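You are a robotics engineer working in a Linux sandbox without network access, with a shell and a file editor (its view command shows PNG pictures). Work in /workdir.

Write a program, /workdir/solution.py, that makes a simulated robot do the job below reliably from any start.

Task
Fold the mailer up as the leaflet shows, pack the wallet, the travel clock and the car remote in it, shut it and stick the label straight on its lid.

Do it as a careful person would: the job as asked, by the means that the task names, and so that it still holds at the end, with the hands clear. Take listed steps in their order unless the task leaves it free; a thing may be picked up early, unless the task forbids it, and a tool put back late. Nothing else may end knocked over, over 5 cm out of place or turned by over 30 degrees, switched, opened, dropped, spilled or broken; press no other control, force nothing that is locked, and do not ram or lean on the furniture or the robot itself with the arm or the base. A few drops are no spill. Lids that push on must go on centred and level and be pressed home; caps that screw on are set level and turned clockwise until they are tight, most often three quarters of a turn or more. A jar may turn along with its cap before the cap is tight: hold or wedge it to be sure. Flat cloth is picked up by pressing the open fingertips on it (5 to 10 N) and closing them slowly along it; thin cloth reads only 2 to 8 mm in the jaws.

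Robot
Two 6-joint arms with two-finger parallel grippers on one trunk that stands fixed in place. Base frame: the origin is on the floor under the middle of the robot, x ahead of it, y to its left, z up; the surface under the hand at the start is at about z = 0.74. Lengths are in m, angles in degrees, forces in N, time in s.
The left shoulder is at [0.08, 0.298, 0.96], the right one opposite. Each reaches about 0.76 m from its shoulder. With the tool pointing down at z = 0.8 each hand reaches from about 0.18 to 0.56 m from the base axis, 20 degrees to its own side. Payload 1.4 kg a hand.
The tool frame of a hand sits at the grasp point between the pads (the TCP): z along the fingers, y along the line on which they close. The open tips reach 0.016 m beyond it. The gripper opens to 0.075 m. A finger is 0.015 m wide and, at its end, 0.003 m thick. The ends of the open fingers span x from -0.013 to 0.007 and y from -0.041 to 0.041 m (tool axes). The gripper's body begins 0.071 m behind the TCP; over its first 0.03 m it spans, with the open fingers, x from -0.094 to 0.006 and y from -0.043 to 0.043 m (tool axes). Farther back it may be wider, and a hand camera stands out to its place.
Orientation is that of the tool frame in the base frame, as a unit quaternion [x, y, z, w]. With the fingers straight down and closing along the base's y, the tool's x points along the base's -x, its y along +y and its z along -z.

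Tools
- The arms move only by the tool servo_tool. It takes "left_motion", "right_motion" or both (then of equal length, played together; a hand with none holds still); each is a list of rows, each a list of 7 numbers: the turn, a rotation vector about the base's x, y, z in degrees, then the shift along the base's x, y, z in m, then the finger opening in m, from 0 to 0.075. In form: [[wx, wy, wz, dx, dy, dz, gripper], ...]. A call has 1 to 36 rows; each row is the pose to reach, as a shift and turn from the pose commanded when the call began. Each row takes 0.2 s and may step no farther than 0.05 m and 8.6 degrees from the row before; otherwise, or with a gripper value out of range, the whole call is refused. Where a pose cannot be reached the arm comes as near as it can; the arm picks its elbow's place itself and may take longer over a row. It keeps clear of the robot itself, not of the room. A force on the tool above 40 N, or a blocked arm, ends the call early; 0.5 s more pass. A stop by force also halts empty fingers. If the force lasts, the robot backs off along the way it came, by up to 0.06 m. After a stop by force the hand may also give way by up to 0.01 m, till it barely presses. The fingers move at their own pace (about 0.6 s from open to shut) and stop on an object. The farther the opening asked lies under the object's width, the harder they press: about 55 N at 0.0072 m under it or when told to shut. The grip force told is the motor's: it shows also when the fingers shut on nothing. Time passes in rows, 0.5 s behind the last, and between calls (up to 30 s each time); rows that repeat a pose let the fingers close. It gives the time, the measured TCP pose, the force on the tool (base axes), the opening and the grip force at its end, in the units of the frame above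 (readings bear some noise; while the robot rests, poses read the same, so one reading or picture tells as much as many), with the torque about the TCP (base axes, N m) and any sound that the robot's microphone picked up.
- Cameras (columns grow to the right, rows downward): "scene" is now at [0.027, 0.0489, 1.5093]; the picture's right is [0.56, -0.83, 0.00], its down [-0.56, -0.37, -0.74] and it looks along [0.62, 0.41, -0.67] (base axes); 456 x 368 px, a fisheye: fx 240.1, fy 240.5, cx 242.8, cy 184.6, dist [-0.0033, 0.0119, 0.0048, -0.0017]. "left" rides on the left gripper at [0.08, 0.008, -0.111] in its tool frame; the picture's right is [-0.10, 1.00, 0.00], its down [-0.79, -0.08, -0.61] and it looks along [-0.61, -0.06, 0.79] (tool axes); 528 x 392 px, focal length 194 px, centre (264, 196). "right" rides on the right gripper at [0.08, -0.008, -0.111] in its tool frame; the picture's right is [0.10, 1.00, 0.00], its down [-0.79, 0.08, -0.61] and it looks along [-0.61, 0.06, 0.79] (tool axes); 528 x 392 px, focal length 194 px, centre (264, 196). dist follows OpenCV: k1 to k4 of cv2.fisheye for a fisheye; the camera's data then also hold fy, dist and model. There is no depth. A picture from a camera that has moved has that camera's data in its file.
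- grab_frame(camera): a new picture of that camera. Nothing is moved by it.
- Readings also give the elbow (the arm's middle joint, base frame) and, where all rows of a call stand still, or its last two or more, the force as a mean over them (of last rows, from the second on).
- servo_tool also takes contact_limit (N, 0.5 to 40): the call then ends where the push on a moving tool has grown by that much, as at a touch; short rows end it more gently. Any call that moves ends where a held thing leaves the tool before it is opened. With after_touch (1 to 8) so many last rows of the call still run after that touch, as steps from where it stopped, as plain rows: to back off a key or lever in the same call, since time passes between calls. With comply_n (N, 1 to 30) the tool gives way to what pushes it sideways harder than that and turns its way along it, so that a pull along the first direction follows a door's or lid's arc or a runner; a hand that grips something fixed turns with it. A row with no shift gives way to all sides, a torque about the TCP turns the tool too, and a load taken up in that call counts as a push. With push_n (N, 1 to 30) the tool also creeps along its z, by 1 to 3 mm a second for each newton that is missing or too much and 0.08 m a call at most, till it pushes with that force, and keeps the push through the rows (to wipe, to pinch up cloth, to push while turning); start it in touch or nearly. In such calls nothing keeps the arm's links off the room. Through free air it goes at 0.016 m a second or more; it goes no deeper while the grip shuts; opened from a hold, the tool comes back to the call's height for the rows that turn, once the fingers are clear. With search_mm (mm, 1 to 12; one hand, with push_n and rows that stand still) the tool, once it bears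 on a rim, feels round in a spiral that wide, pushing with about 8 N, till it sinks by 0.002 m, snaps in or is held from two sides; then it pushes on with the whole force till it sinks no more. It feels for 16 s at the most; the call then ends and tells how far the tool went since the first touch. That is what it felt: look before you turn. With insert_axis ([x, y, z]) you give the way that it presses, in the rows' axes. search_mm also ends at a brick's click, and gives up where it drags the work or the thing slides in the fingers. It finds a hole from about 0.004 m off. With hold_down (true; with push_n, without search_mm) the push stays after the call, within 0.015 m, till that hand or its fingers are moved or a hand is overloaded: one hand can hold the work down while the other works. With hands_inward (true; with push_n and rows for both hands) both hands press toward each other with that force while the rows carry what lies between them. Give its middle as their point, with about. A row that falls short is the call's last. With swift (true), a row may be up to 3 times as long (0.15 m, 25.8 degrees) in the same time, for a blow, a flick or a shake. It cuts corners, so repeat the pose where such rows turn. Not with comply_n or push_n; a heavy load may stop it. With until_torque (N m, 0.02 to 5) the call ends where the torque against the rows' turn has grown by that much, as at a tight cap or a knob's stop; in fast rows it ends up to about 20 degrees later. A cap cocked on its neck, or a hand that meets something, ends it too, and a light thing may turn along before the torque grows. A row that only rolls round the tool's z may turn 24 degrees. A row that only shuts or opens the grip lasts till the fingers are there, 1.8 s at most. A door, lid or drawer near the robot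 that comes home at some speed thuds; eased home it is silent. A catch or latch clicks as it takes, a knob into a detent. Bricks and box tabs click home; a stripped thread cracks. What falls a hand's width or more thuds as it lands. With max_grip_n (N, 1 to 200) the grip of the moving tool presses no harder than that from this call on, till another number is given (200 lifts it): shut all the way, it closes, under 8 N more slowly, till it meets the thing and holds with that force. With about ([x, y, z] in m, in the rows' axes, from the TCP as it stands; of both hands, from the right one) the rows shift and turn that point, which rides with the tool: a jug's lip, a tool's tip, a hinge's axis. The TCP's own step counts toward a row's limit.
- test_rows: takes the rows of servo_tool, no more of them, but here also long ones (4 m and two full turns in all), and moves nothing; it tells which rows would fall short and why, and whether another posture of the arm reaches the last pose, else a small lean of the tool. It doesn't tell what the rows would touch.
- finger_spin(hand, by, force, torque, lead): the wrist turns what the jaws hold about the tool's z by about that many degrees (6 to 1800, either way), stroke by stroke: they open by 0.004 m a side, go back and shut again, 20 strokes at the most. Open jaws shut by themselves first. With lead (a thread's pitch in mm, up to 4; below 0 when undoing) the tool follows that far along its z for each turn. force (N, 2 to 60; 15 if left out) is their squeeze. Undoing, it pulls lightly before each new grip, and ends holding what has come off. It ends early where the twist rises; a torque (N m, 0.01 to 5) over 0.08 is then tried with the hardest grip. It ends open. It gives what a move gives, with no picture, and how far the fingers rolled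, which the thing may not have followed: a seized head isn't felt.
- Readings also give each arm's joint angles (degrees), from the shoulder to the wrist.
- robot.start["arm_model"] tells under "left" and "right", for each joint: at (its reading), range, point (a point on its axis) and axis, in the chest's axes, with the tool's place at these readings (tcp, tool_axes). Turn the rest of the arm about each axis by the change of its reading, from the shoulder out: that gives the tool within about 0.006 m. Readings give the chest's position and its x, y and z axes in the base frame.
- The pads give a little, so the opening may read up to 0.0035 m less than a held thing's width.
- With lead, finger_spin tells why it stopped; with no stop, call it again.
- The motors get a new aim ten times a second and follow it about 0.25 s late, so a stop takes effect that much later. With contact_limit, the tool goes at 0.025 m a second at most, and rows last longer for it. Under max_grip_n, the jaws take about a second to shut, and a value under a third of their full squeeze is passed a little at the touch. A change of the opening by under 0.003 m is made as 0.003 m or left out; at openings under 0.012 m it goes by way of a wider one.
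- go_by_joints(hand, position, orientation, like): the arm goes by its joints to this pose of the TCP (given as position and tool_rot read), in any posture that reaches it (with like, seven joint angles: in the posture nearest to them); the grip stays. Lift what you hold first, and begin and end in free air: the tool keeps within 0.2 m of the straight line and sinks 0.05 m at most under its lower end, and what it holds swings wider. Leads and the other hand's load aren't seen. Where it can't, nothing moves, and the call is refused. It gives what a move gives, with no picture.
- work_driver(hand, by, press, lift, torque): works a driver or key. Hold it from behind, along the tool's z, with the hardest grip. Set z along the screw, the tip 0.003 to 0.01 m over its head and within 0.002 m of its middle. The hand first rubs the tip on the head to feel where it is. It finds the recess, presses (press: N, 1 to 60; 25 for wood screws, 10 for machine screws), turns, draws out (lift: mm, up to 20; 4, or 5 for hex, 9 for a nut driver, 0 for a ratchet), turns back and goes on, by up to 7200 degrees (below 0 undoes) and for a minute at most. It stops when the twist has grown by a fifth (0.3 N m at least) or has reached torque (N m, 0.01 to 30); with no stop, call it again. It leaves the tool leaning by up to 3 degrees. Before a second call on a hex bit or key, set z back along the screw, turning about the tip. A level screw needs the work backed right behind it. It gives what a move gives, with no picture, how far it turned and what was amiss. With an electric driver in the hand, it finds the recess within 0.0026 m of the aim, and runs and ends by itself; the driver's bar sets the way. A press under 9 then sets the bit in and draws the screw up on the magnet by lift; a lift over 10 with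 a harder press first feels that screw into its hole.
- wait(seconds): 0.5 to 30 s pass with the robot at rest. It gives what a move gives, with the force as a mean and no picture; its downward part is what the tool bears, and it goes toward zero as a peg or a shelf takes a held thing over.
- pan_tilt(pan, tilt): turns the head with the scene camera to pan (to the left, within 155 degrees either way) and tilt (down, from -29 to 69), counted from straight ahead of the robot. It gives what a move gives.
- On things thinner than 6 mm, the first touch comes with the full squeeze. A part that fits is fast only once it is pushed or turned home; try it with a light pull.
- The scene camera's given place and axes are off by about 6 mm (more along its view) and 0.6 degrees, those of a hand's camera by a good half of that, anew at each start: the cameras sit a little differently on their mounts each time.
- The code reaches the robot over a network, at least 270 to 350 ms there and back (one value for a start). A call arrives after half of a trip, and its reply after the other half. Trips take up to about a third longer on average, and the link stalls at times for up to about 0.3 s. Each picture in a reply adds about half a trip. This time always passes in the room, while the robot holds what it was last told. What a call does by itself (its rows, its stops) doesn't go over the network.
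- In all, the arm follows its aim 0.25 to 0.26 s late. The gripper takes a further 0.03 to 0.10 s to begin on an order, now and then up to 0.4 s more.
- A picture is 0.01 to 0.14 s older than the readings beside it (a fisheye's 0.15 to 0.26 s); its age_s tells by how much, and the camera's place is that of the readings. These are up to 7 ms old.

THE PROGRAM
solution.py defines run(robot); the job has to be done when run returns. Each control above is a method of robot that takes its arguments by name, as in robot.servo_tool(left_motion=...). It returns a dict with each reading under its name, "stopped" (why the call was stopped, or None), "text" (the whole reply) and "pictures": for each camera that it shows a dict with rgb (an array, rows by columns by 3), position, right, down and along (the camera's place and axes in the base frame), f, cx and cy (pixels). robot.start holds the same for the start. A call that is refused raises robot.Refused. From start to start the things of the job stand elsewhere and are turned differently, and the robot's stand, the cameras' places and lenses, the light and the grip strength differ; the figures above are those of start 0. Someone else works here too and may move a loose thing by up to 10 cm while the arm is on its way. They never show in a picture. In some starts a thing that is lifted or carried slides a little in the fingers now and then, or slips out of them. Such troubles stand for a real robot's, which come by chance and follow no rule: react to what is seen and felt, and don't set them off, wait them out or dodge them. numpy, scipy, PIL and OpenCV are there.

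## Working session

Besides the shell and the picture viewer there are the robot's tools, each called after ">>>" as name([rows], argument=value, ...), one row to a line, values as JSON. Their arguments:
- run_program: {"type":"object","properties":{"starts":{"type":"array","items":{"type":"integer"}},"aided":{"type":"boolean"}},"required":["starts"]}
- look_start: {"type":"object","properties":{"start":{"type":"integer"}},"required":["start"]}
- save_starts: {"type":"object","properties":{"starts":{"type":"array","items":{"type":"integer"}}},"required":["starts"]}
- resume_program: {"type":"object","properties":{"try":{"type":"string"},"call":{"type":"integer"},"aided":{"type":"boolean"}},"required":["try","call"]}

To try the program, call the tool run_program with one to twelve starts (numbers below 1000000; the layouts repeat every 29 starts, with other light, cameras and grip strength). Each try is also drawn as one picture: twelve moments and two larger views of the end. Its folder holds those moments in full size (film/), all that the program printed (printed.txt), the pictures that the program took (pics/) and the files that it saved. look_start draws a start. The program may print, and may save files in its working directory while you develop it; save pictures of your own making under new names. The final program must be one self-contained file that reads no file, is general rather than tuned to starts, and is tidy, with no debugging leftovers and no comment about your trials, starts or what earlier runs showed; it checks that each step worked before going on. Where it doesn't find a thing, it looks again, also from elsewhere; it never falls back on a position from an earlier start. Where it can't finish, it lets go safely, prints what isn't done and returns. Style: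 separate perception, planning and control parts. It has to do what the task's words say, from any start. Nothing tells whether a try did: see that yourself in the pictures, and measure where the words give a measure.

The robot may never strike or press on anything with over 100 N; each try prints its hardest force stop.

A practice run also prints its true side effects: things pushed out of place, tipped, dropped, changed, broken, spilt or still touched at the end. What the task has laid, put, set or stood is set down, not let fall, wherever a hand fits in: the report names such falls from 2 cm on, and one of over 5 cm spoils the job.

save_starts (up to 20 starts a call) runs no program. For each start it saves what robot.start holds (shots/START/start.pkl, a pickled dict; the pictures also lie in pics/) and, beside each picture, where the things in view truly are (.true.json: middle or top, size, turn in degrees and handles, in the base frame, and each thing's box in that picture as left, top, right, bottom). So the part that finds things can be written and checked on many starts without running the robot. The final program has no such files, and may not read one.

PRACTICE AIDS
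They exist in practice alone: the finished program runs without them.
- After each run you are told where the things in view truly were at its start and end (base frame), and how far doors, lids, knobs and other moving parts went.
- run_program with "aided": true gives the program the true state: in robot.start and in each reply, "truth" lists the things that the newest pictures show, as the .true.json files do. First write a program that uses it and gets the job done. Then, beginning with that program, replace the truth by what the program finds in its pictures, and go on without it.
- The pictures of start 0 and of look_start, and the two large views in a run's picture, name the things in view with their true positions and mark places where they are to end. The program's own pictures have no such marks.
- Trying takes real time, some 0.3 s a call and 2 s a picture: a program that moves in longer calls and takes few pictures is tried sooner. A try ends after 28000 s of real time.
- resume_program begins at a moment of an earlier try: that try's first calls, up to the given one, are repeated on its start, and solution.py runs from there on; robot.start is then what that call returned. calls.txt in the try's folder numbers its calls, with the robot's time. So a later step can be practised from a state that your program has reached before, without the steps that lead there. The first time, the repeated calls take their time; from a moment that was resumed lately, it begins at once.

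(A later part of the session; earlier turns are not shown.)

```bash
cd /workdir; sed -n 1,140p runs/124_start23/dev.txt | cut -c1-230
```

```text
  2     2 == 0 find the things
  8    14 == 1 measure the arms
 61   114 cal [0.1 0.5 0.6 1.1 1.5 1.5 0.7 1.6 1.7 1.  1.  1.7 0.9 0.7 1.1 0.8 0.9 0.1] [ 0.1 -0.2 -0.3  2.9  1.8 -4.3  0.1 -0.1 -0.   3.1  0.7  6.4 -0.2 -0.5  0.1  3.6  3.7 -3.  -0.5 -0.   0.6 -0.3 -1.3 -1.2 -0.1  0.5  0.   0.4 -
 61   114 gauge [-2.8 -2.7 -0.7]
 61   114 == 2 lay the blank straight
 63   114 > drag_stroke [379. 195. -91.] [365.  95. -90.]
 71   150 look [] [365. 101. -89.] moved [0. 6. 1.] true  | est  | err [ 0.5 -0.  -0.1]  sh 0.96 0.1s 
 71   150 places (0, 90) {'prise': (365, 95, -90), 'front': (395, 95, -98), 'back': (395, 95, -98), 'walls': (395, 95, -90), 'right': (380, 95, -82), 'left': (380, 15, -98), 'pack': (425, 35, -90), 'shut': (410, 35, -90)}
 71   150 == 3 raise the inner walls
 79   172 look [] [365. 101. -89.] moved [-1.  0.  0.] true  | est  | err [-0.4 -0.2 -0.2]  sh 0.96 0.1s 
 90   212 look ['right inner'] [365. 101. -89.] moved [0. 0. 0.] true ri=47 | est  | err [ 0.  -0.4 -0.1]  sh 0.96 0.2s 
101   251 look ['left inner'] [366. 102. -89.] moved [1. 1. 0.] true ri=47 li=47 | est  | err [-0.5 -0.9 -0.2]  sh 0.94 0.2s 
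101   251 == 4 break the long creases
109   274 look [] [366. 102. -89.] moved [0. 1. 0.] true ri=47 li=47 | est  | err [-1.  -0.6 -0.3]  sh 0.95 0.1s 
125   328 look ['front'] [397.  94. -99.] moved [ 2. -1. -1.] true ri=72 li=54 | est fr=36 | err [-0.5 -0.5  0.7]  sh 0.82 0.2s 
140   384 look ['back'] [395.  94. -99.] moved [-2.  1. -1.] true ri=72 li=54 | est fr=36 ba=28 | err [0.7 0.6 0.7] ri=-5 sh 0.82 0.2s 
150   410 look [] [396.  95. -90.] moved [1. 0. 0.] true ri=72 li=54 | est ba=27 fr=36 | err [-0.1  0.2 -0.2]  sh 0.83 0.1s 
150   410 == 5 raise the long walls
153   430    trim [0.8] > [0.8] F 1.3>1.3 ri=72 rbe=-4 li=18 > ri=72 rbe=-4 li=18
159   451 look ['back'] [394.  95. -90.] moved [-2. -0.  0.] true ri=72 li=54 | est fr=35 ba=80 li=7 | err [0.6 0.3 0.2] ri=-4 sh 0.80 0.2s 
165   473    trim [7.7] > [3.3] F 3.5>8.0 rfe=-5 ri=72 lfe=-5 fr=139 ba=80 li=7 > rfe=-14 ri=72 lfe=-14 fr=143 ba=80 li=7
171   489 look ['front'] [397.  95. -91.] moved [ 2. -0. -1.] true ri=72 li=54 | est fr=85 ba=79 li=8 | err [-0.2  0.8  0.3] ri=-5 sh 0.81 0.2s 
176   500 look [] [396.  97. -90.] moved [-1.  1.  1.] true ri=53 li=54 | est fr=84 ba=80 li=7 | err [-1.   0.1 -0.4]  sh 0.87 0.1s 
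176   500 == 6 build the right side
184   522 look [] [396.  97. -90.] moved [ 1. -0.  0.] true ri=53 li=54 | est fr=85 ba=80 li=7 | err [-0.8 -0.6 -0.3]  sh 0.88 0.1s 
193   547 look [] [382.  96. -82.] moved [2. 1. 0.] true ri=53 fr=89 li=54 ba=78 li=6 | est  | err [-0.8 -1.1 -0.2]  sh 0.79 0.1s 
198   558 look [] [382.  96. -82.] moved [1. 1. 0.] true ri=53 li=54 | est fr=84 ba=78 li=7 | err [ 0.1 -0.2 -0.2]  sh 0.86 0.1s 
203   568 look [] [379.  96. -82.] moved [-3.  0.  0.] true ri=53 ba=89 li=9 | est fr=85 li=55 | err [-0.6 -0.8  0.3]  sh 0.82 0.1s 
208   587    trim [-9.1] > [-0.6] F 2.8>0.4 fr=85 rbe=158 ba=89 li=10 > fr=85 rbe=147 ba=89 li=10
214   599 look ['right back ear'] [379.  96. -82.] moved [ 1.  1. -0.] true ri=53 rbe=86 ba=89 li=10 | est fr=85 li=53 | err [ 0.  -2.5  0.1]  sh 0.83 0.2s 
219   608 look [] [379.  95. -82.] moved [-0.  1. -0.] true ri=53 rbe=86 li=54 | est fr=85 ba=80 li=7 | err [-0.3 -0.2 -0.1]  sh 0.87 0.1s 
225   620 look [] [379.  95. -82.] moved [0. 0. 0.] true ri=53 fr=90 li=54 ba=80 li=7 | est rbe=84 | err [-0.2 -1.7  0.3]  sh 0.82 0.1s 
231   641    trim [-7.1] > [-0.1] F 2.7>0.2 rfe=154 ri=53 fr=90 rbe=86 ba=80 li=7 > rfe=143 ri=53 fr=90 rbe=86 ba=80 li=7
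237   652 look ['right front ear'] [379.  95. -82.] moved [ 0.  2. -0.] true rfe=85 ri=53 fr=90 ba=80 li=6 | est li=52 rbe=84 | err [-0.  -1.7  0.3]  sh 0.80 0.2s 
244   673 look ['right outer'] [380.  95. -82.] moved [ 1.  2. -0.] true rfe=85 ri=51 fr=90 ba=79 li=6 | est ro=28 li=51 rbe=86 | err [-0.4 -2.8  0.6]  sh 0.79 0.2s 
247   694    STOP stopped in row 33 (right hand): the held thing left the tool; the commanded pose is now the measured one
254   721    NOTE heard click
254   721    press right 30 9.4 F27 i89.4 b85.3 1
262   739 look [] [381.  95. -81.] moved [1. 3. 0.] true li=54 | est fr=88 li=4 ba=87 | err [-0.2 -0.6 -0.2]  sh 0.76 0.1s 
262   739 == 7 build the left side
270   761 look [] [381.  95. -81.] moved [0. 1. 0.] true li=54 | est fr=88 ba=88 | err [-0.8 -1.  -0.4]  sh 0.77 0.1s 
279   788 look [] [382.  19. -98.] moved [2. 4. 0.] true fr=90 li=54 ba=88 li=5 | est  | err [-0.5 -1.1 -0.6]  sh 0.79 0.1s 
282   804    trim [-1.7] > [-1.7] F 2.8>2.8 fr=89 lbe=149 ba=90 li=5 > fr=89 lbe=149 ba=90 li=5
288   816 look ['left back ear'] [383.  18. -99.] moved [ 1.  0. -0.] true fr=89 li=54 lbe=85 ba=90 li=5 | est  | err [1.4 1.4 0.7]  sh 0.78 0.2s 
293   836    trim [5.6] > [1.9] F 2.7>4.2 lfe=131 fr=89 li=54 lbe=85 ba=90 li=5 > lfe=138 fr=89 li=54 lbe=85 ba=90 li=5
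299   847 look ['left front ear'] [384.  17. -99.] moved [-0. -2. -1.] true lfe=81 fr=89 li=54 lbe=85 ba=90 li=5 | est  | err [ 1.2  1.1 -0.2] lfe=-9 sh 0.78 0.2s 
308   884 look ['left outer'] [384.  17. -99.] moved [-1. -1.  0.] true lfe=82 fr=90 li=50 lbe=85 ba=88 | est lo=29 | err [ 1.2  0.8 -0.2] lfe=-11 sh 0.77 0.2s 
311   904    STOP stopped in row 28 (left hand): the held thing left the tool; the commanded pose is now the measured one
313   908    STOP stopped in row 6 (left hand): the held thing left the tool; the commanded pose is now the measured one
316   915    STOP stopped in row 5 (left hand): the held thing left the tool; the commanded pose is now the measured one
318   927    press left 30 9.4 F29 i102.9 b88.4 1
319   932    STOP stopped in row 17 (left hand): the held thing left the tool; the commanded pose is now the measured one
321   939    press left 31 9.1 F30 i108.2 b88.2 1
322   944    STOP stopped in row 22 (left hand): the force on the tool passed its limit at 40 N (the readings are from after the
322   944    INTERRUPTED stopped in row 22 (left hand): the force on the tool passed its limit at 40 N (the readings are from after the stop); the commanded pose is now the measured one
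322   944 > back_off
331   963 look ['left outer', 'left inner'] [387.  20. -99.] moved [2. 2. 0.] true lfe=86 lo=51 lt=40 li=76 lbe=85 | est fr=89 ba=88 | err [-0.9 -0.4  0. ] lfe=-14 li=6 sh 0.76 0.2s 
337   975 look [] [387.  22. -99.] moved [ 1.  2. -0.] true lfe=86 fr=90 lt=40 li=76 ba=88 | est lbe=84 lo=50 | err [1.6 0.2 0.3] lfe=-14 sh 0.75 0.1s 
342  1006    press left 30 9.4 F28 i108.6 b88.6 1
343  1010    STOP stopped in row 11 (left hand): the held thing left the tool; the commanded pose is now the measured one
345  1019    NOTE heard click
345  1019    press left 31 9.1 F28 i89.4 b89.1 2
354  1039 look [] [389.  22. -99.] moved [ 0. -0. -0.] true  | est fr=89 ba=89 | err [-0.4 -1.   0.2]  sh 0.72 0.1s 
354  1039 == 8 pack the remote
363  1063 look [] [422.  35. -91.] moved [-3. -0. -1.] true fr=91 ba=90 | est  | err [2.7 0.2 0.7]  sh 0.57 0.4s LOST
367  1070 look [] [422.  35. -91.] moved [-3. -0. -1.] true fr=91 ba=90 | est  | err [-0.3 -1.3 -0.8] fr=-7 sh 0.60 0.1s 
373  1085 look [] [422.  35. -90.] moved [0. 1. 2.] true  | est fr=90 li=-3 ba=90 | err [ 0.1 -0.4 -0.5]  sh 0.71 0.1s 
376  1096 > put_aside remote
379  1102 close remote False 0.32 scene err [-6.1 -4.9  5.2] err [-6.1 -4.9  5.2]
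380  1102 close remote False 0.33 scene err [-6.1 -4.9  5.2] err [-6.1 -4.9  5.2]
384  1112 close remote False 0.33 scene err [-6.  -4.8  5. ] err [-6.  -4.8  5. ]
385  1112 close remote False 0.33 scene err [-6.  -4.8  5. ] err [-6.  -4.8  5. ]
389  1123 close remote False 0.33 scene err [-6.  -5.   5.4] err [-6.  -5.   5.4]
390  1123 close remote False 0.32 scene err [-6.  -5.   5.4] err [-6.  -5.   5.4]
394  1134 close remote False 0.31 scene err [-6.  -4.9  5.2] err [-6.  -4.9  5.2]
395  1134 close remote False 0.32 scene err [-6.  -4.9  5.2] err [-6.  -4.9  5.2]
399  1144 close remote False 0.31 scene err [-6.1 -4.9  5.3] err [-6.1 -4.9  5.3]
400  1144 close remote False 0.32 scene err [-6.1 -4.9  5.3] err [-6.1 -4.9  5.3]
401  1150    INTERRUPTED the remote cannot be taken up
401  1150 > back_off
406  1160 look [] [422.  35. -90.] moved [-0.  0.  0.] true  | est fr=90 ba=90 | err [-0.9 -0.3 -0.5]  sh 0.73 0.1s 
407  1160 in box remote False 0.0 [ 197.8 -185.5    8. ] -58 tilt 0 [0.74, 0.756]
410  1172 > put_aside remote
413  1177 close remote False 0.34 scene err [-6.1 -4.8  4.5] err [-6.1 -4.8  4.5]
414  1177 close remote False 0.34 scene err [-6.1 -4.8  4.5] err [-6.1 -4.8  4.5]
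418  1188 close remote False 0.34 scene err [-6.  -4.9  5. ] err [-6.  -4.9  5. ]
419  1188 close remote False 0.34 scene err [-6.  -4.9  5. ] err [-6.  -4.9  5. ]
423  1198 close remote False 0.33 scene err [-6.  -4.8  4.9] err [-6.  -4.8  4.9]
424  1198 close remote False 0.33 scene err [-6.  -4.8  4.9] err [-6.  -4.8  4.9]
428  1209 close remote False 0.32 scene err [-6.  -4.9  5.6] err [-6.  -4.9  5.6]
429  1209 close remote False 0.34 scene err [-6.  -4.9  5.6] err [-6.  -4.9  5.6]
433  1219 close remote False 0.32 scene err [-6.1 -4.9  5.5] err [-6.1 -4.9  5.5]
434  1219 close remote False 0.32 scene err [-6.1 -4.9  5.5] err [-6.1 -4.9  5.5]
435  1225    INTERRUPTED the remote cannot be taken up
435  1225 > back_off
440  1234 look [] [422.  35. -90.] moved [1. 0. 1.] true  | est fr=90 ba=90 | err [-0.5  0.  -0.5]  sh 0.74 0.1s 
441  1234 in box remote False 0.0 [ 197.8 -185.5    8. ] -58 tilt 0 [0.74, 0.756]
444  1247 > put_aside remote
447  1252 close remote False 0.33 scene err [-6.3 -5.   2.6] err [-6.3 -5.   2.6]
448  1252 close remote False 0.33 scene err [-6.3 -5.   2.6] err [-6.3 -5.   2.6]
452  1263 close remote False 0.31 scene err [-6.  -4.9  5.1] err [-6.  -4.9  5.1]
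453  1263 close remote False 0.31 scene err [-6.  -4.9  5.1] err [-6.  -4.9  5.1]
457  1274 close remote False 0.31 scene err [-6.  -4.9  5. ] err [-6.  -4.9  5. ]
458  1274 close remote False 0.32 scene err [-6.  -4.9  5. ] err [-6.  -4.9  5. ]
462  1284 close remote False 0.3 scene err [-6.1 -4.9  5.4] err [-6.1 -4.9  5.4]
463  1284 close remote False 0.32 scene err [-6.1 -4.9  5.4] err [-6.1 -4.9  5.4]
467  1295 close remote False 0.33 scene err [-6.1 -4.9  5. ] err [-6.1 -4.9  5. ]
468  1295 close remote False 0.32 scene err [-6.1 -4.9  5. ] err [-6.1 -4.9  5. ]
469  1300    INTERRUPTED the remote cannot be taken up
469  1300 > back_off
474  1310 look [] [422.  35. -90.] moved [ 0. -0.  0.] true  | est fr=90 li=-3 ba=90 | err [-0.6 -0.1 -0.5]  sh 0.73 0.1s 
475  1310 in box remote False 0.0 [ 197.8 -185.5    8. ] -58 tilt 0 [0.74, 0.756]
478  1322 > put_aside remote
481  1328 close remote False 0.33 scene err [-6.1 -4.9  4.9] err [-6.1 -4.9  4.9]
482  1328 close remote False 0.35 scene err [-6.1 -4.9  4.9] err [-6.1 -4.9  4.9]
486  1338 close remote False 0.33 scene err [-6.  -4.8  4.6] err [-6.  -4.8  4.6]
487  1338 close remote False 0.33 scene err [-6.  -4.8  4.6] err [-6.  -4.8  4.6]
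491  1349 close remote False 0.34 scene err [-6.  -4.9  5. ] err [-6.  -4.9  5. ]
492  1349 close remote False 0.33 scene err [-6.  -4.9  5. ] err [-6.  -4.9  5. ]
496  1360 close remote False 0.33 scene err [-6.1 -4.9  5. ] err [-6.1 -4.9  5. ]
497  1360 close remote False 0.32 scene err [-6.1 -4.9  5. ] err [-6.1 -4.9  5. ]
501  1371 close remote False 0.32 scene err [-6.  -4.8  5.1] err [-6.  -4.8  5.1]
502  1371 close remote False 0.32 scene err [-6.  -4.8  5.1] err [-6.  -4.8  5.1]
503  1376    INTERRUPTED the remote cannot be taken up
503  1376 > back_off
508  1386 look [] [422.  35. -90.] moved [1. 0. 0.] true  | est fr=90 li=-3 ba=90 | err [-0.3 -0.2 -0.4]  sh 0.74 0.1s 
509  1386 in box remote False 0.0 [ 197.8 -185.5    8. ] -58 tilt 0 [0.74, 0.756]
512  1398 > put_aside remote
515  1404 close remote False 0.34 scene err [-6.1 -4.9  4.7] err [-6.1 -4.9  4.7]
516  1404 close remote False 0.33 scene err [-6.1 -4.9  4.7] err [-6.1 -4.9  4.7]
520  1414 close remote False 0.35 scene err [-5.9 -4.8  5.1] err [-5.9 -4.8  5.1]
521  1414 close remote False 0.34 scene err [-5.9 -4.8  5.1] err [-5.9 -4.8  5.1]
525  1425 close remote False 0.31 scene err [-6.1 -5.   5.4] err [-6.1 -5.   5.4]
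526  1425 close remote False 0.32 scene err [-6.1 -5.   5.4] err [-6.1 -5.   5.4]
530  1435 close remote False 0.32 scene err [-5.8 -4.7  4.8] err [-5.8 -4.7  4.8]
531  1435 close remote False 0.32 scene err [-5.8 -4.7  4.8] err [-5.8 -4.7  4.8]
535  1446 close remote False 0.33 scene err [-6.1 -4.9  5. ] err [-6.1 -4.9  5. ]
536  1446 close remote False 0.33 scene err [-6.1 -4.9  5. ] err [-6.1 -4.9  5. ]
537  1451    INTERRUPTED the remote cannot be taken up
537  1451 > back_off
```

```bash
cd /workdir; cat src/3_planning.py | sed -n 1,400p
```

```text
# ======================================================================================================================
# Planning
# ======================================================================================================================

def stance(forward, lean=0, yaw=0, heading=0):
    """Tool axes. With all angles 0 the fingers point down and close along x, and the camera is toward -y. The tool is
    turned by yaw, leant to +x, its tips are swung to +y, and the whole is turned by heading."""
    return rot(Z, heading) @ rot(X, forward) @ rot(Y, lean) @ rot(Z, yaw + 90) @ np.diag([-1., 1, -1])


class Aim:
    """A waypoint of a hand: where a point of the tool is to be, the tool's axes, the opening and the force to exert.

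    The tool's point lies between the tips, or on the inner face of finger 1 or -1, edge toward the camera and depth
    behind the tips. The way to it is made at pace mm a row, and it is held for dwell rows. Where a waypoint has a
    stay, the force is corrected till the point is really there, and kept up for so many seconds.
    """

    def __init__(self, point, axes, grip=0, force=(0, 0, 0), finger=0, edge=0, depth=0, torque=(0, 0, 0), pace=10, dwell=0):
        self.point, self.axes, self.grip = np.array(point, float), axes, grip
        self.force, self.torque = np.array(force, float), np.array(torque, float)
        self.at = np.array([edge, finger * grip / 2, 16 - depth], float)
        self.pace, self.dwell, self.stay = pace, dwell, 0

    def but(self, **changes):
        changed = copy.copy(self)
        changed.__dict__.update(changes)
        return changed

    def shifted(self, shift, **changes):
        return self.but(point=self.point + shift, **changes)

    def for_side(self, side):
        """The same waypoint for the right hand, and its mirror image for the left."""
        mirror, swap = np.array([side, 1, 1]), np.array([1, side, 1])
        return self.but(point=mirror * self.point, axes=mirror[:, None] * self.axes * swap, at=swap * self.at,
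                        force=mirror * self.force, torque=side * mirror * self.torque)

    def moved(self, R, t):
        return self.but(point=apply(R, self.point) + t, axes=R @ self.axes, force=apply(R, self.force),
                        torque=apply(R, self.torque))

    def placed(self, pose):
        return self.moved(*frame(pose))

    def drawn_back(self, distance, **changes):
        return self.shifted(-distance * self.axes[..., 2], **changes)

    @property
    def tool(self):
        return self.axes, self.point - apply(self.axes, self.at)


def placed(aims, side, pose):
    return [aim.for_side(side).placed(pose) for aim in aims]


def pose_change(start, end):
    change = np.array(end, float) - start
    change[..., 2] = wrap(change[..., 2])
    return change


def poses_between(start, end):
    return np.linspace(start, end, 2 + int(np.linalg.norm((end - start) * POSE_WEIGHTS) / 20))[1:]


def parked(side):
    return Aim((200, -500 * side, 265), stance(12, 0, 10 * side, -90 - 50 * side), 75, dwell=2)


def sweep(make, start, stop, step=5, pace=10, dwell=0):
    """The waypoints that a function makes for evenly spaced values."""
    values = np.linspace(start, stop, int(np.ceil(abs(stop - start) / step)) + 1)
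    return [make(value).but(pace=pace, dwell=dwell * (value == stop)) for value in values]


def overfold(make, start, peak, pace, stay=2):
    """The waypoints that push a fold to a peak past its place, as it springs back, and give its crease time to set."""
    *way, last = sweep(make, start, peak, pace=pace, dwell=3)
    return [*way, last.but(stay=stay)]


# ---- Room and routes -------------------------------------------------------------------------------------------------

def clearance(middles, radii, shape):
    """How far sets of spheres keep from a shape."""
    return np.min([(solid.distance((middles - t) @ R) - radii).min(-1) for solid, R, t in shape], axis=0)


def room_for(arm, aim, obstacles):
    """The room (mm) that waypoints leave to the obstacles and to the ends of the arm's joints."""
    q = arm.solve(*aim.tool)
    pushed = q + arm.GIVE * arm.torques(arm.links(q), aim.point, aim.force, aim.torque)
    spheres = arm.spheres(q, aim.grip)
    return np.min([3 * arm.slack(q), 3 * arm.slack(pushed), clearance(*spheres, obstacles), arm.own_room(*spheres)], axis=0)


def is_off_table(aim):
    R, p = aim.tool
    return (Arm.HAND[:, :3] @ R[Z] + p[Z] - Arm.HAND[:, 3]).min() > 12


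def find_route(start, goal, samples, room, weights, margin):
    """The shortest way over sample points on which room() keeps a margin, or what it has near the two ends."""
    ends = np.array([start, goal], float)
    allowed = np.minimum(room(ends) - 2, margin)

    def free(points):
        return room(points) >= np.minimum(margin, (allowed + 0.12 * cdist(points * weights, ends * weights)).min(1))

    def passable(a, b):
        return free(np.linspace(a, b, 3 + int(np.linalg.norm((b - a) * weights) / 12))).all()

    if passable(*ends):
        return ends
    nodes = np.vstack([ends, samples[free(samples)]])
    lengths = cdist(nodes * weights, nodes * weights) + 250
    checked = set()
    for _ in range(600):
        _, previous = dijkstra(lengths, indices=1, return_predecessors=True)
        if previous[0] < 0:
            break
        route = [0]
        while route[-1] != 1:
            route.append(previous[route[-1]])
        for a, b in zip(route, route[1:]):
            if (a, b) not in checked and not passable(nodes[a], nodes[b]):
                lengths[a, b] = lengths[b, a] = np.inf
                break
            checked.add((a, b))
        else:
            return nodes[route]
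    return None


def arm_route(hand, goal, grip, obstacles, other):
    """Joint angles by way of which a hand gets to a goal, clear of the obstacles, the table and the other arm."""
    other_middles, other_radii = other.spheres()

    def room(q):
        middles, radii = hand.arm.spheres(q, grip, hand.load)
        apart = cdist(middles.reshape(-1, 3), other_middles).reshape(*middles.shape[:2], -1) - other_radii
        return np.min([clearance(middles, radii, obstacles), (middles[..., 2] - radii).min(1), 8 * hand.arm.slack(q),
                       (apart.min(2) - radii).min(1), hand.arm.own_room(middles, radii)], axis=0)

    random = np.random.default_rng(0)
    for margin, scatter in ((22, 14), (14, 22), (8, 10), (3, 18)):
        share = np.clip(random.uniform(-0.3, 1.3, (400, 1)), 0, 1)
        samples = hand.q + share * (goal - hand.q) + random.normal(0, scatter, (400, 6)) * random.uniform(0.3, 1.3, (400, 1))
        route = find_route(hand.q, goal, samples, room, np.array([7, 7, 6, 3.5, 3.5, 1.5]), margin)
        if route is not None:
            return route
    raise Trouble('a hand finds no free way')


# ---- Manoeuvres ------------------------------------------------------------------------------------------------------
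# Each is a list of waypoints in the mailer's frame, written for the right hand. It begins in free air. A hold ends
# holding and is left by running it backward; the others end in free air.

def drag(side, points):
    """In the world's frame: a fingertip presses on the blank and goes through points, and on for what it loses."""
    ways = unit(np.diff(points, axis=0, prepend=points[:1]))
    aims = [Aim(point + [0, 0, BOARD], stance(ramp(x, [230, 450, 620], [-10, 10, 40]), 18 * side, side * ramp(x, [230, 330], [50, 0]), -90),
                force=3.5 * way - [0, 0, 5], pace=12) for point, x, way in zip(points, points[:, 0], ways)]
    down, up = aims[0].but(force=np.zeros(3)), aims[-1].shifted(6 * ways[-1], force=np.zeros(3))
    return [down.shifted((0, 0, 40)), down, *aims, aims[-1].shifted(8 * ways[-1], dwell=2), up.but(force=aims[0].force), up,
            up.shifted((0, 0, 40))]


def hold_far_outer_wall(press=16):
    def down(z):
        return Aim((-142, 10, z), stance(10, 35), edge=5)

    return [down(50), down(3), down(3).but(force=np.array([-3., 0, -press]), dwell=1)]


def prise_inner_wall(push=8):
    """A fingertip bears on the cut edge of the flat inner wall and takes it up by friction."""
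    def edge(x, z, inward=0, down=0, **timing):
        return Aim((x, -22, z), stance(10, 10), 25, (-inward, 0, -down), finger=-1, edge=5, **timing)

    def arc(angle, radius=70.2, effort=1):
        c, s = cs(angle)
        along, across = effort * ramp(angle, [30, 70], [push, 4]), effort * min(1.7, 0.16 * angle)
        return Aim((176 + radius * c, -22, 0.5 + radius * s), stance(10, 10 + 0.1 * angle), 25,
                   (-along * c - across * s, 0, across * c - along * s), finger=-1, edge=5)

    return [edge(256, 60), edge(256, 10), edge(256, 1), edge(256, 1, 0, 1.5, dwell=1), edge(249, 0, 2, 1.5, pace=3),
            edge(246, 0, 4, 3, pace=3, dwell=1), edge(246, 0, push, 3, dwell=4),
            *sweep(arc, 4, 40, 4, pace=4), *sweep(arc, 45, 100, pace=6, dwell=3),
            arc(100, effort=0), arc(100, 95, 0), Aim((215, -22, 115), stance(10, 10), 25, pace=15)]


def on_inner_wall(angle, forward=0, grip=0, radius=48, press=0, tilt=0, shift=(0, 0, 0), **timing):
    """The jaws round the inner wall, with the base tilted about its front (tilt > 0) or back hinge."""
    c, s = cs(angle)
    hinge, T = np.array([0, -49 if tilt > 0 else 49, 1.5]), rot(X, tilt)
    point = T @ ([175 + radius * c, 0, 2 + radius * s] - hinge) + hinge + shift
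    return Aim(point, T @ rot(Y, 90 - angle) @ stance(forward), grip, (0, 0, -press), depth=16, **timing)


def hold_inner_wall(angle, upright=90, press=2):
    steep = min(angle + 14, upright - 2)
    return [on_inner_wall(steep, grip=50, radius=110), on_inner_wall(steep, grip=50, dwell=2), on_inner_wall(steep, dwell=4),
            *sweep(lambda a: on_inner_wall(a, press=2), steep + 2, upright), on_inner_wall(upright, press=press, dwell=1)]


ANCHORED = 72                                                 # the inner wall's angle as it holds the blank down
TILTS = {'front': (80, -18, 1.0), 'back': (-75, 55, 1.2)}     # the tilt, the hands' lead and the slide per degree


def regrip_inner_wall(before, after):
    return [on_inner_wall(90, before, dwell=1), on_inner_wall(90, before, 12, dwell=2),
            on_inner_wall(90, after, 12, dwell=2), on_inner_wall(90, after, dwell=3)]


def tilt_base(wall):
    """Both hands tip the base over a long wall's hinge, which breaks that crease."""
    peak, lead, slide = TILTS[wall]

    def at(tilt, press):
        return on_inner_wall(90, lead, press=press, tilt=tilt, shift=(0, slide * tilt, 0))

    return [at(0, 0), *sweep(lambda t: at(t, 5), peak / 16, peak, dwell=3), *sweep(lambda t: at(t, 2), peak * 15 / 16, 0)]


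def push_front_wall(angle, peak, x=-50):
    """The shut fingertips push the front wall over from behind."""
    def at(a, effort=1, off=0):
        c, s = cs(a)
        force = effort * ramp(a, [40, 80, 145], [0.5, 3, 3.5])
        if a < 90:
            return Aim((x, -52 - 72 * c - 1.5 * s - off, 72 * s - 13.5), stance(18, 15, 90), force=(0, force, 0))
        return Aim((x, -49 - 57 * c - 4.5 * s, 1.5 + 57 * s - 3 * c), stance(18, 15, 90), force=(0, force * s, force * c))

    first = at(angle, 0, 15)
    return [first.shifted((0, 0, 85 - first.point[2])), first, at(angle, 0), *overfold(at, angle + 5, peak, 6, 6),
            *sweep(lambda a: at(a, 0), peak - 5, 70, 10), Aim((x, -90, 130), stance(18, 15, 90), pace=20)]


def push_back_wall(angle, peak):
    """One finger, reaching in from the side behind the lid, pushes lid and back wall over."""
    def at(a, effort=1, x=62, off=0):
        c, s = cs(a)
        normal = np.array([0, -s, c])
        along = stance(ramp(a, [35, 90, 130, 155], [40, 0, 5, -8]), ramp(a, [35, 90, 145], [55, 55, 35]))[:, 2]
        closing = np.array([0, -cs(min(a, 135))[1], cs(min(a, 135))[0]])
        closing = unit(closing - along * (along @ closing))
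        gap = 1.5 + off + (83 - x) * max(0, -along @ normal) / abs(along[0])
        return Aim(np.array([x, 49 + 192 * c, 1.5 + 192 * s]) - gap * normal, np.stack([np.cross(closing, along), closing, along], 1),
                   50, effort * ramp(a, [35, 80, 145], [0.3, 1.2, 1.3]) * normal, finger=-1)

    return [at(angle, 0, 125, 16), at(angle, 0, off=16), at(angle, 0), *overfold(at, angle + 5, peak, 12, 10),
            *sweep(lambda a: at(a, 0), peak - 5, 80, pace=15), at(80, 0, off=20), at(80, 0, 170, 20).but(pace=20)]


def hold_front_wall(angle, press=16):
    """The jaws come down wide and well to the front, as the wrist would otherwise land on the tuck flap."""
    def at(a, grip, up=0, down=0, **timing):
        (c, s), out = cs(a), max(grip / 2 - 13, 0)
        return Aim((38 + up / 2, -49 - (32 + up) * c - out * s, 1.5 + (32 + up) * s - out * c), rot(X, 90 - a) @ stance(0, 28, 90),
                   grip, (0, 0, -down), **timing)

    return [at(angle, 64, 110, pace=20), at(angle, 64, dwell=1), at(angle, 26, dwell=2), at(angle, 0, dwell=3),
            at(90, 0, down=min(press, 4)), at(90, 0, down=press, dwell=1)]


def shut_tips():
    depth = np.arange(0, 50, 1.5)
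    front, back = np.interp(depth, [0, 56], [-7, -52]), np.interp(depth, [0, 76], [6, 10])
    thickness = np.interp(depth, [0, 20, 40, 55], [3, 7, 12, 18])
    return np.concatenate([np.stack([x, k * thickness, -depth], 1) for x in (front, back, (front + back) / 2) for k in (1, -1)])


def behind_panel(name, folds, spot, axes, force=0., off=0., inward=0.):
    """The shut fingers just touching a panel's outer face near a spot of the flat blank."""
    R, t = panel_frames(folds)[name]
    skin = shut_tips() @ axes.T @ R
    outline = np.float32(PANELS[name].solid.outline)
    over = np.array([cv2.pointPolygonTest(outline, tuple(map(float, p)), False) > 0 for p in skin[:, :2] + spot])
    over[0] = True
    return Aim(R @ [*spot, -skin[over, 2].max() - off] + t, axes, force=force * R[:, 2] - inward * R[:, 0])


def fold_front_ear(peak):
    """The shut fingers push the ear round from behind, while the other hand holds its wall."""
    def at(a, effort=1, up=38, off=0):
        axes = stance(*(ramp(a, [0, 60, 150], ys) for ys in ([28, 32, 25], [30, 30, 52], [-45, -45, -25])))
        return behind_panel('right front ear', {'front': 90, 'right front ear': a}, (132, -49 - up), axes,
                            effort * ramp(a, [0, 15, 150], [0, 1.8, 2.8]), off)

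    return [at(0, up=100, off=15), at(0, off=12), *overfold(at, 5, peak, 5), *sweep(lambda a: at(a, 0), peak - 8, 70, 10),
            at(70, 0, up=100, off=10)]


def fold_back_ear(peak):
    """The same under the lid's wing."""
    def at(a, effort=1, off=0):
        heading, lean, yaw = (ramp(a, [0, 60, 150], ys) for ys in ([5, -62, -73], [50, 50, 37], [14, 15, 0]))
        return behind_panel('right back ear', {'back': 90, 'right back ear': a}, (128, 94), stance(0, lean, yaw, heading),
                            effort * ramp(a, [0, 15, 150], [0, 2, 2.8]), off)

    back = sweep(lambda a: at(a, 0), peak - 8, 70, 10)
    return [at(0, off=14).drawn_back(50), at(0, off=14).but(dwell=1), *overfold(at, 5, peak, 5), *back, back[-1].drawn_back(80)]


def push_lid_back(wall, lid):
    """The shut fingertips bend the upright lid back, so that its wing is out of the side's way."""
    def at(bend, off=0, force=0, **timing):
        R, t = panel_frames({'back': wall, 'lid': bend})['lid']
        return Aim(R @ [60, 195, BOARD + 3 + off] + t, stance(50, 30, 90), force=-force * R[:, 2], **timing)

    return [at(lid, 45), at(lid, 5), at(-24, force=3.5, pace=6, dwell=6), at(lid, 45)]


def hoist_side(inner):
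    """The jaws take the inner wall and draw the outer wall up by it, which breaks the outer wall's crease."""
    def at(outer, fold, grip=0, push=0, radius=48, **timing):
        (c, s), (c2, s2) = cs(outer), cs(outer + fold)
        return Aim((98 + 77 * c + radius * c2, 0, 2 + 77 * s + radius * s2), rot(Y, 90 - outer - fold) @ stance(35), grip,
                   (-push * c, 0, -push * s), depth=16, **timing)

    return [at(0, inner, 30, radius=110), at(0, inner, 30, dwell=2), at(0, inner, dwell=3),
            *sweep(lambda a: at(0, a), inner + 3, 80), *sweep(lambda a: at(a, 80), 5, 20),
            *sweep(lambda a: at(a, 100 - a, push=3), 25, 70, dwell=3),
            *sweep(lambda a: at(a, ramp(a, [35, 65], [50, 35])), 65, 35), at(35, 50, 30, dwell=3), at(35, 50, 30, radius=110, pace=20)]


def on_roll(z, grip, press=0, **timing):
    """The palm on the rolled-over side, a finger each side of it."""
    return Aim((96, -32, z), stance(44), grip, (0, 0, -press), edge=8, depth=76, **timing)


def roll_side():
    """The open jaws catch outer and inner wall as a V, stand it up and close it."""
    def fork(x, z, lean, grip=75, force=(0, 0, 0), y=5, **timing):
        return Aim((x, y, z), rot(Y, lean) @ stance(36), grip, force, finger=1, **timing)

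    def vee(outer, fold, height, push):
        up, inward = cs(outer), cs(outer + 90)
        top = [98, 1.5] + 72 * up + 6 * cs(outer + ramp(fold, [105, 170], [12, 55]))
        inner_tip = top + 48 * cs(outer + fold) + 2 * cs(outer + fold - 90)
        across = [98, 1.5] + height * up - 1.5 * inward - inner_tip
        return fork(*inner_tip, -bearing(*across), np.hypot(*across), (push * inward[0], 0, push * inward[1]),
                    ramp(fold, [105, 170], [5, 10]))

    return [fork(200, 150, 30, 20), fork(197, 90, 30, 20, pace=20, dwell=2), fork(170, 94, 40, 45, pace=6),
            fork(134, 97, 50, force=(-1, 0, 0), pace=6), fork(112, 83, 50, force=(-1, 0, -1), pace=6, dwell=2),
            vee(45, 105, 66, 1).but(pace=6, dwell=4),
            *sweep(lambda a: vee(a, ramp(a, [45, 65], [105, 98]), ramp(a, [45, 70], [66, 55]), 2), 50, 90, pace=5, dwell=2),
            *sweep(lambda f: vee(90, f, ramp(f, [100, 165], [55, 29]), 1), 105, 165, pace=4, dwell=3), on_roll(88, 16, dwell=3)]


def seat_palm():
    return [on_roll(84, 16), on_roll(76, 16, pace=5), on_roll(75, 16, 8, pace=5, dwell=2)]


def press_roll(press, gap):
    """The jaws, all but shut on the roll, keep the tabs over their slots while the palm presses; then they let it slide."""
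    return [on_roll(73, 14, 9), on_roll(73, gap, 9, dwell=4), on_roll(73, gap, press, dwell=6), on_roll(73, 14, press, dwell=6)]


def leave_roll():
    return [on_roll(73, 26, 12, dwell=1), on_roll(78, 26, dwell=1), on_roll(90, 26), on_roll(170, 26, pace=20).shifted((0, -28, 0))]


def on_tuck(grip, press=0, up=0, angle=0, **timing):
    c, s = cs(angle)
    return Aim((45 + up, 49 - (32 + up) * s, 167.5 + (32 + up) * c), rot(X, angle) @ stance(0, 50, 90), grip, (0, 0, -press), **timing)


def hold_tuck(wall=90, lid=0, bend=0, press=8):
    """The jaws take the tuck flap where it is, stand the back wall upright, with a bend in the lid, and press down."""
    def at(aim, *angles):
        (R0, t0), (R, t) = (panel_frames({'back': a, 'lid': b})['lid'] for a, b in ((90, 0), angles))
        return aim.moved(R @ R0.T, t - R @ R0.T @ t0).but(force=aim.force)

    return [*(at(aim, wall, lid) for aim in (on_tuck(30, up=50, pace=20), on_tuck(30, dwell=3), on_tuck(0, dwell=3))),
            at(on_tuck(0, 3), 90, bend), at(on_tuck(0, press, dwell=1), 90, bend)]


def fold_wing(peak):
    def at(a, effort=1, out=48, up=55, off=0):
        marks = [0, 40, 100, 160]
        axes = stance(0, ramp(a, marks, [42, 48, 52, 65]), 30, ramp(a, marks, [-22, -25, -30, -50]))
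        wing = part(RIGHT, 'wing')
        return behind_panel(wing, {'back': 90, wing: a}, (87 + out, 120 + up), axes, effort * ramp(a, [0, 15, 160], [0, 3.5, 3]), off)

    return [Aim((210, 70, 170), stance(0, 45, 30, -25)), at(0, 0, 90, off=20).but(pace=20), at(0, 0, off=12).but(pace=20),
            *overfold(at, 5, peak, 6), *sweep(lambda a: at(a, 0), peak - 10, 80, 10), at(80, 0, off=20),
            at(80, 0, up=120, off=70)]


def on_wing(angle, grip=0, press=0):
    c, s = cs(angle)
    return Aim((87 + 42 * c, 49 - 42 * s, 124.5), rot(Z, 90 - angle) @ stance(55), grip, (0, 0, -press), dwell=2)
```

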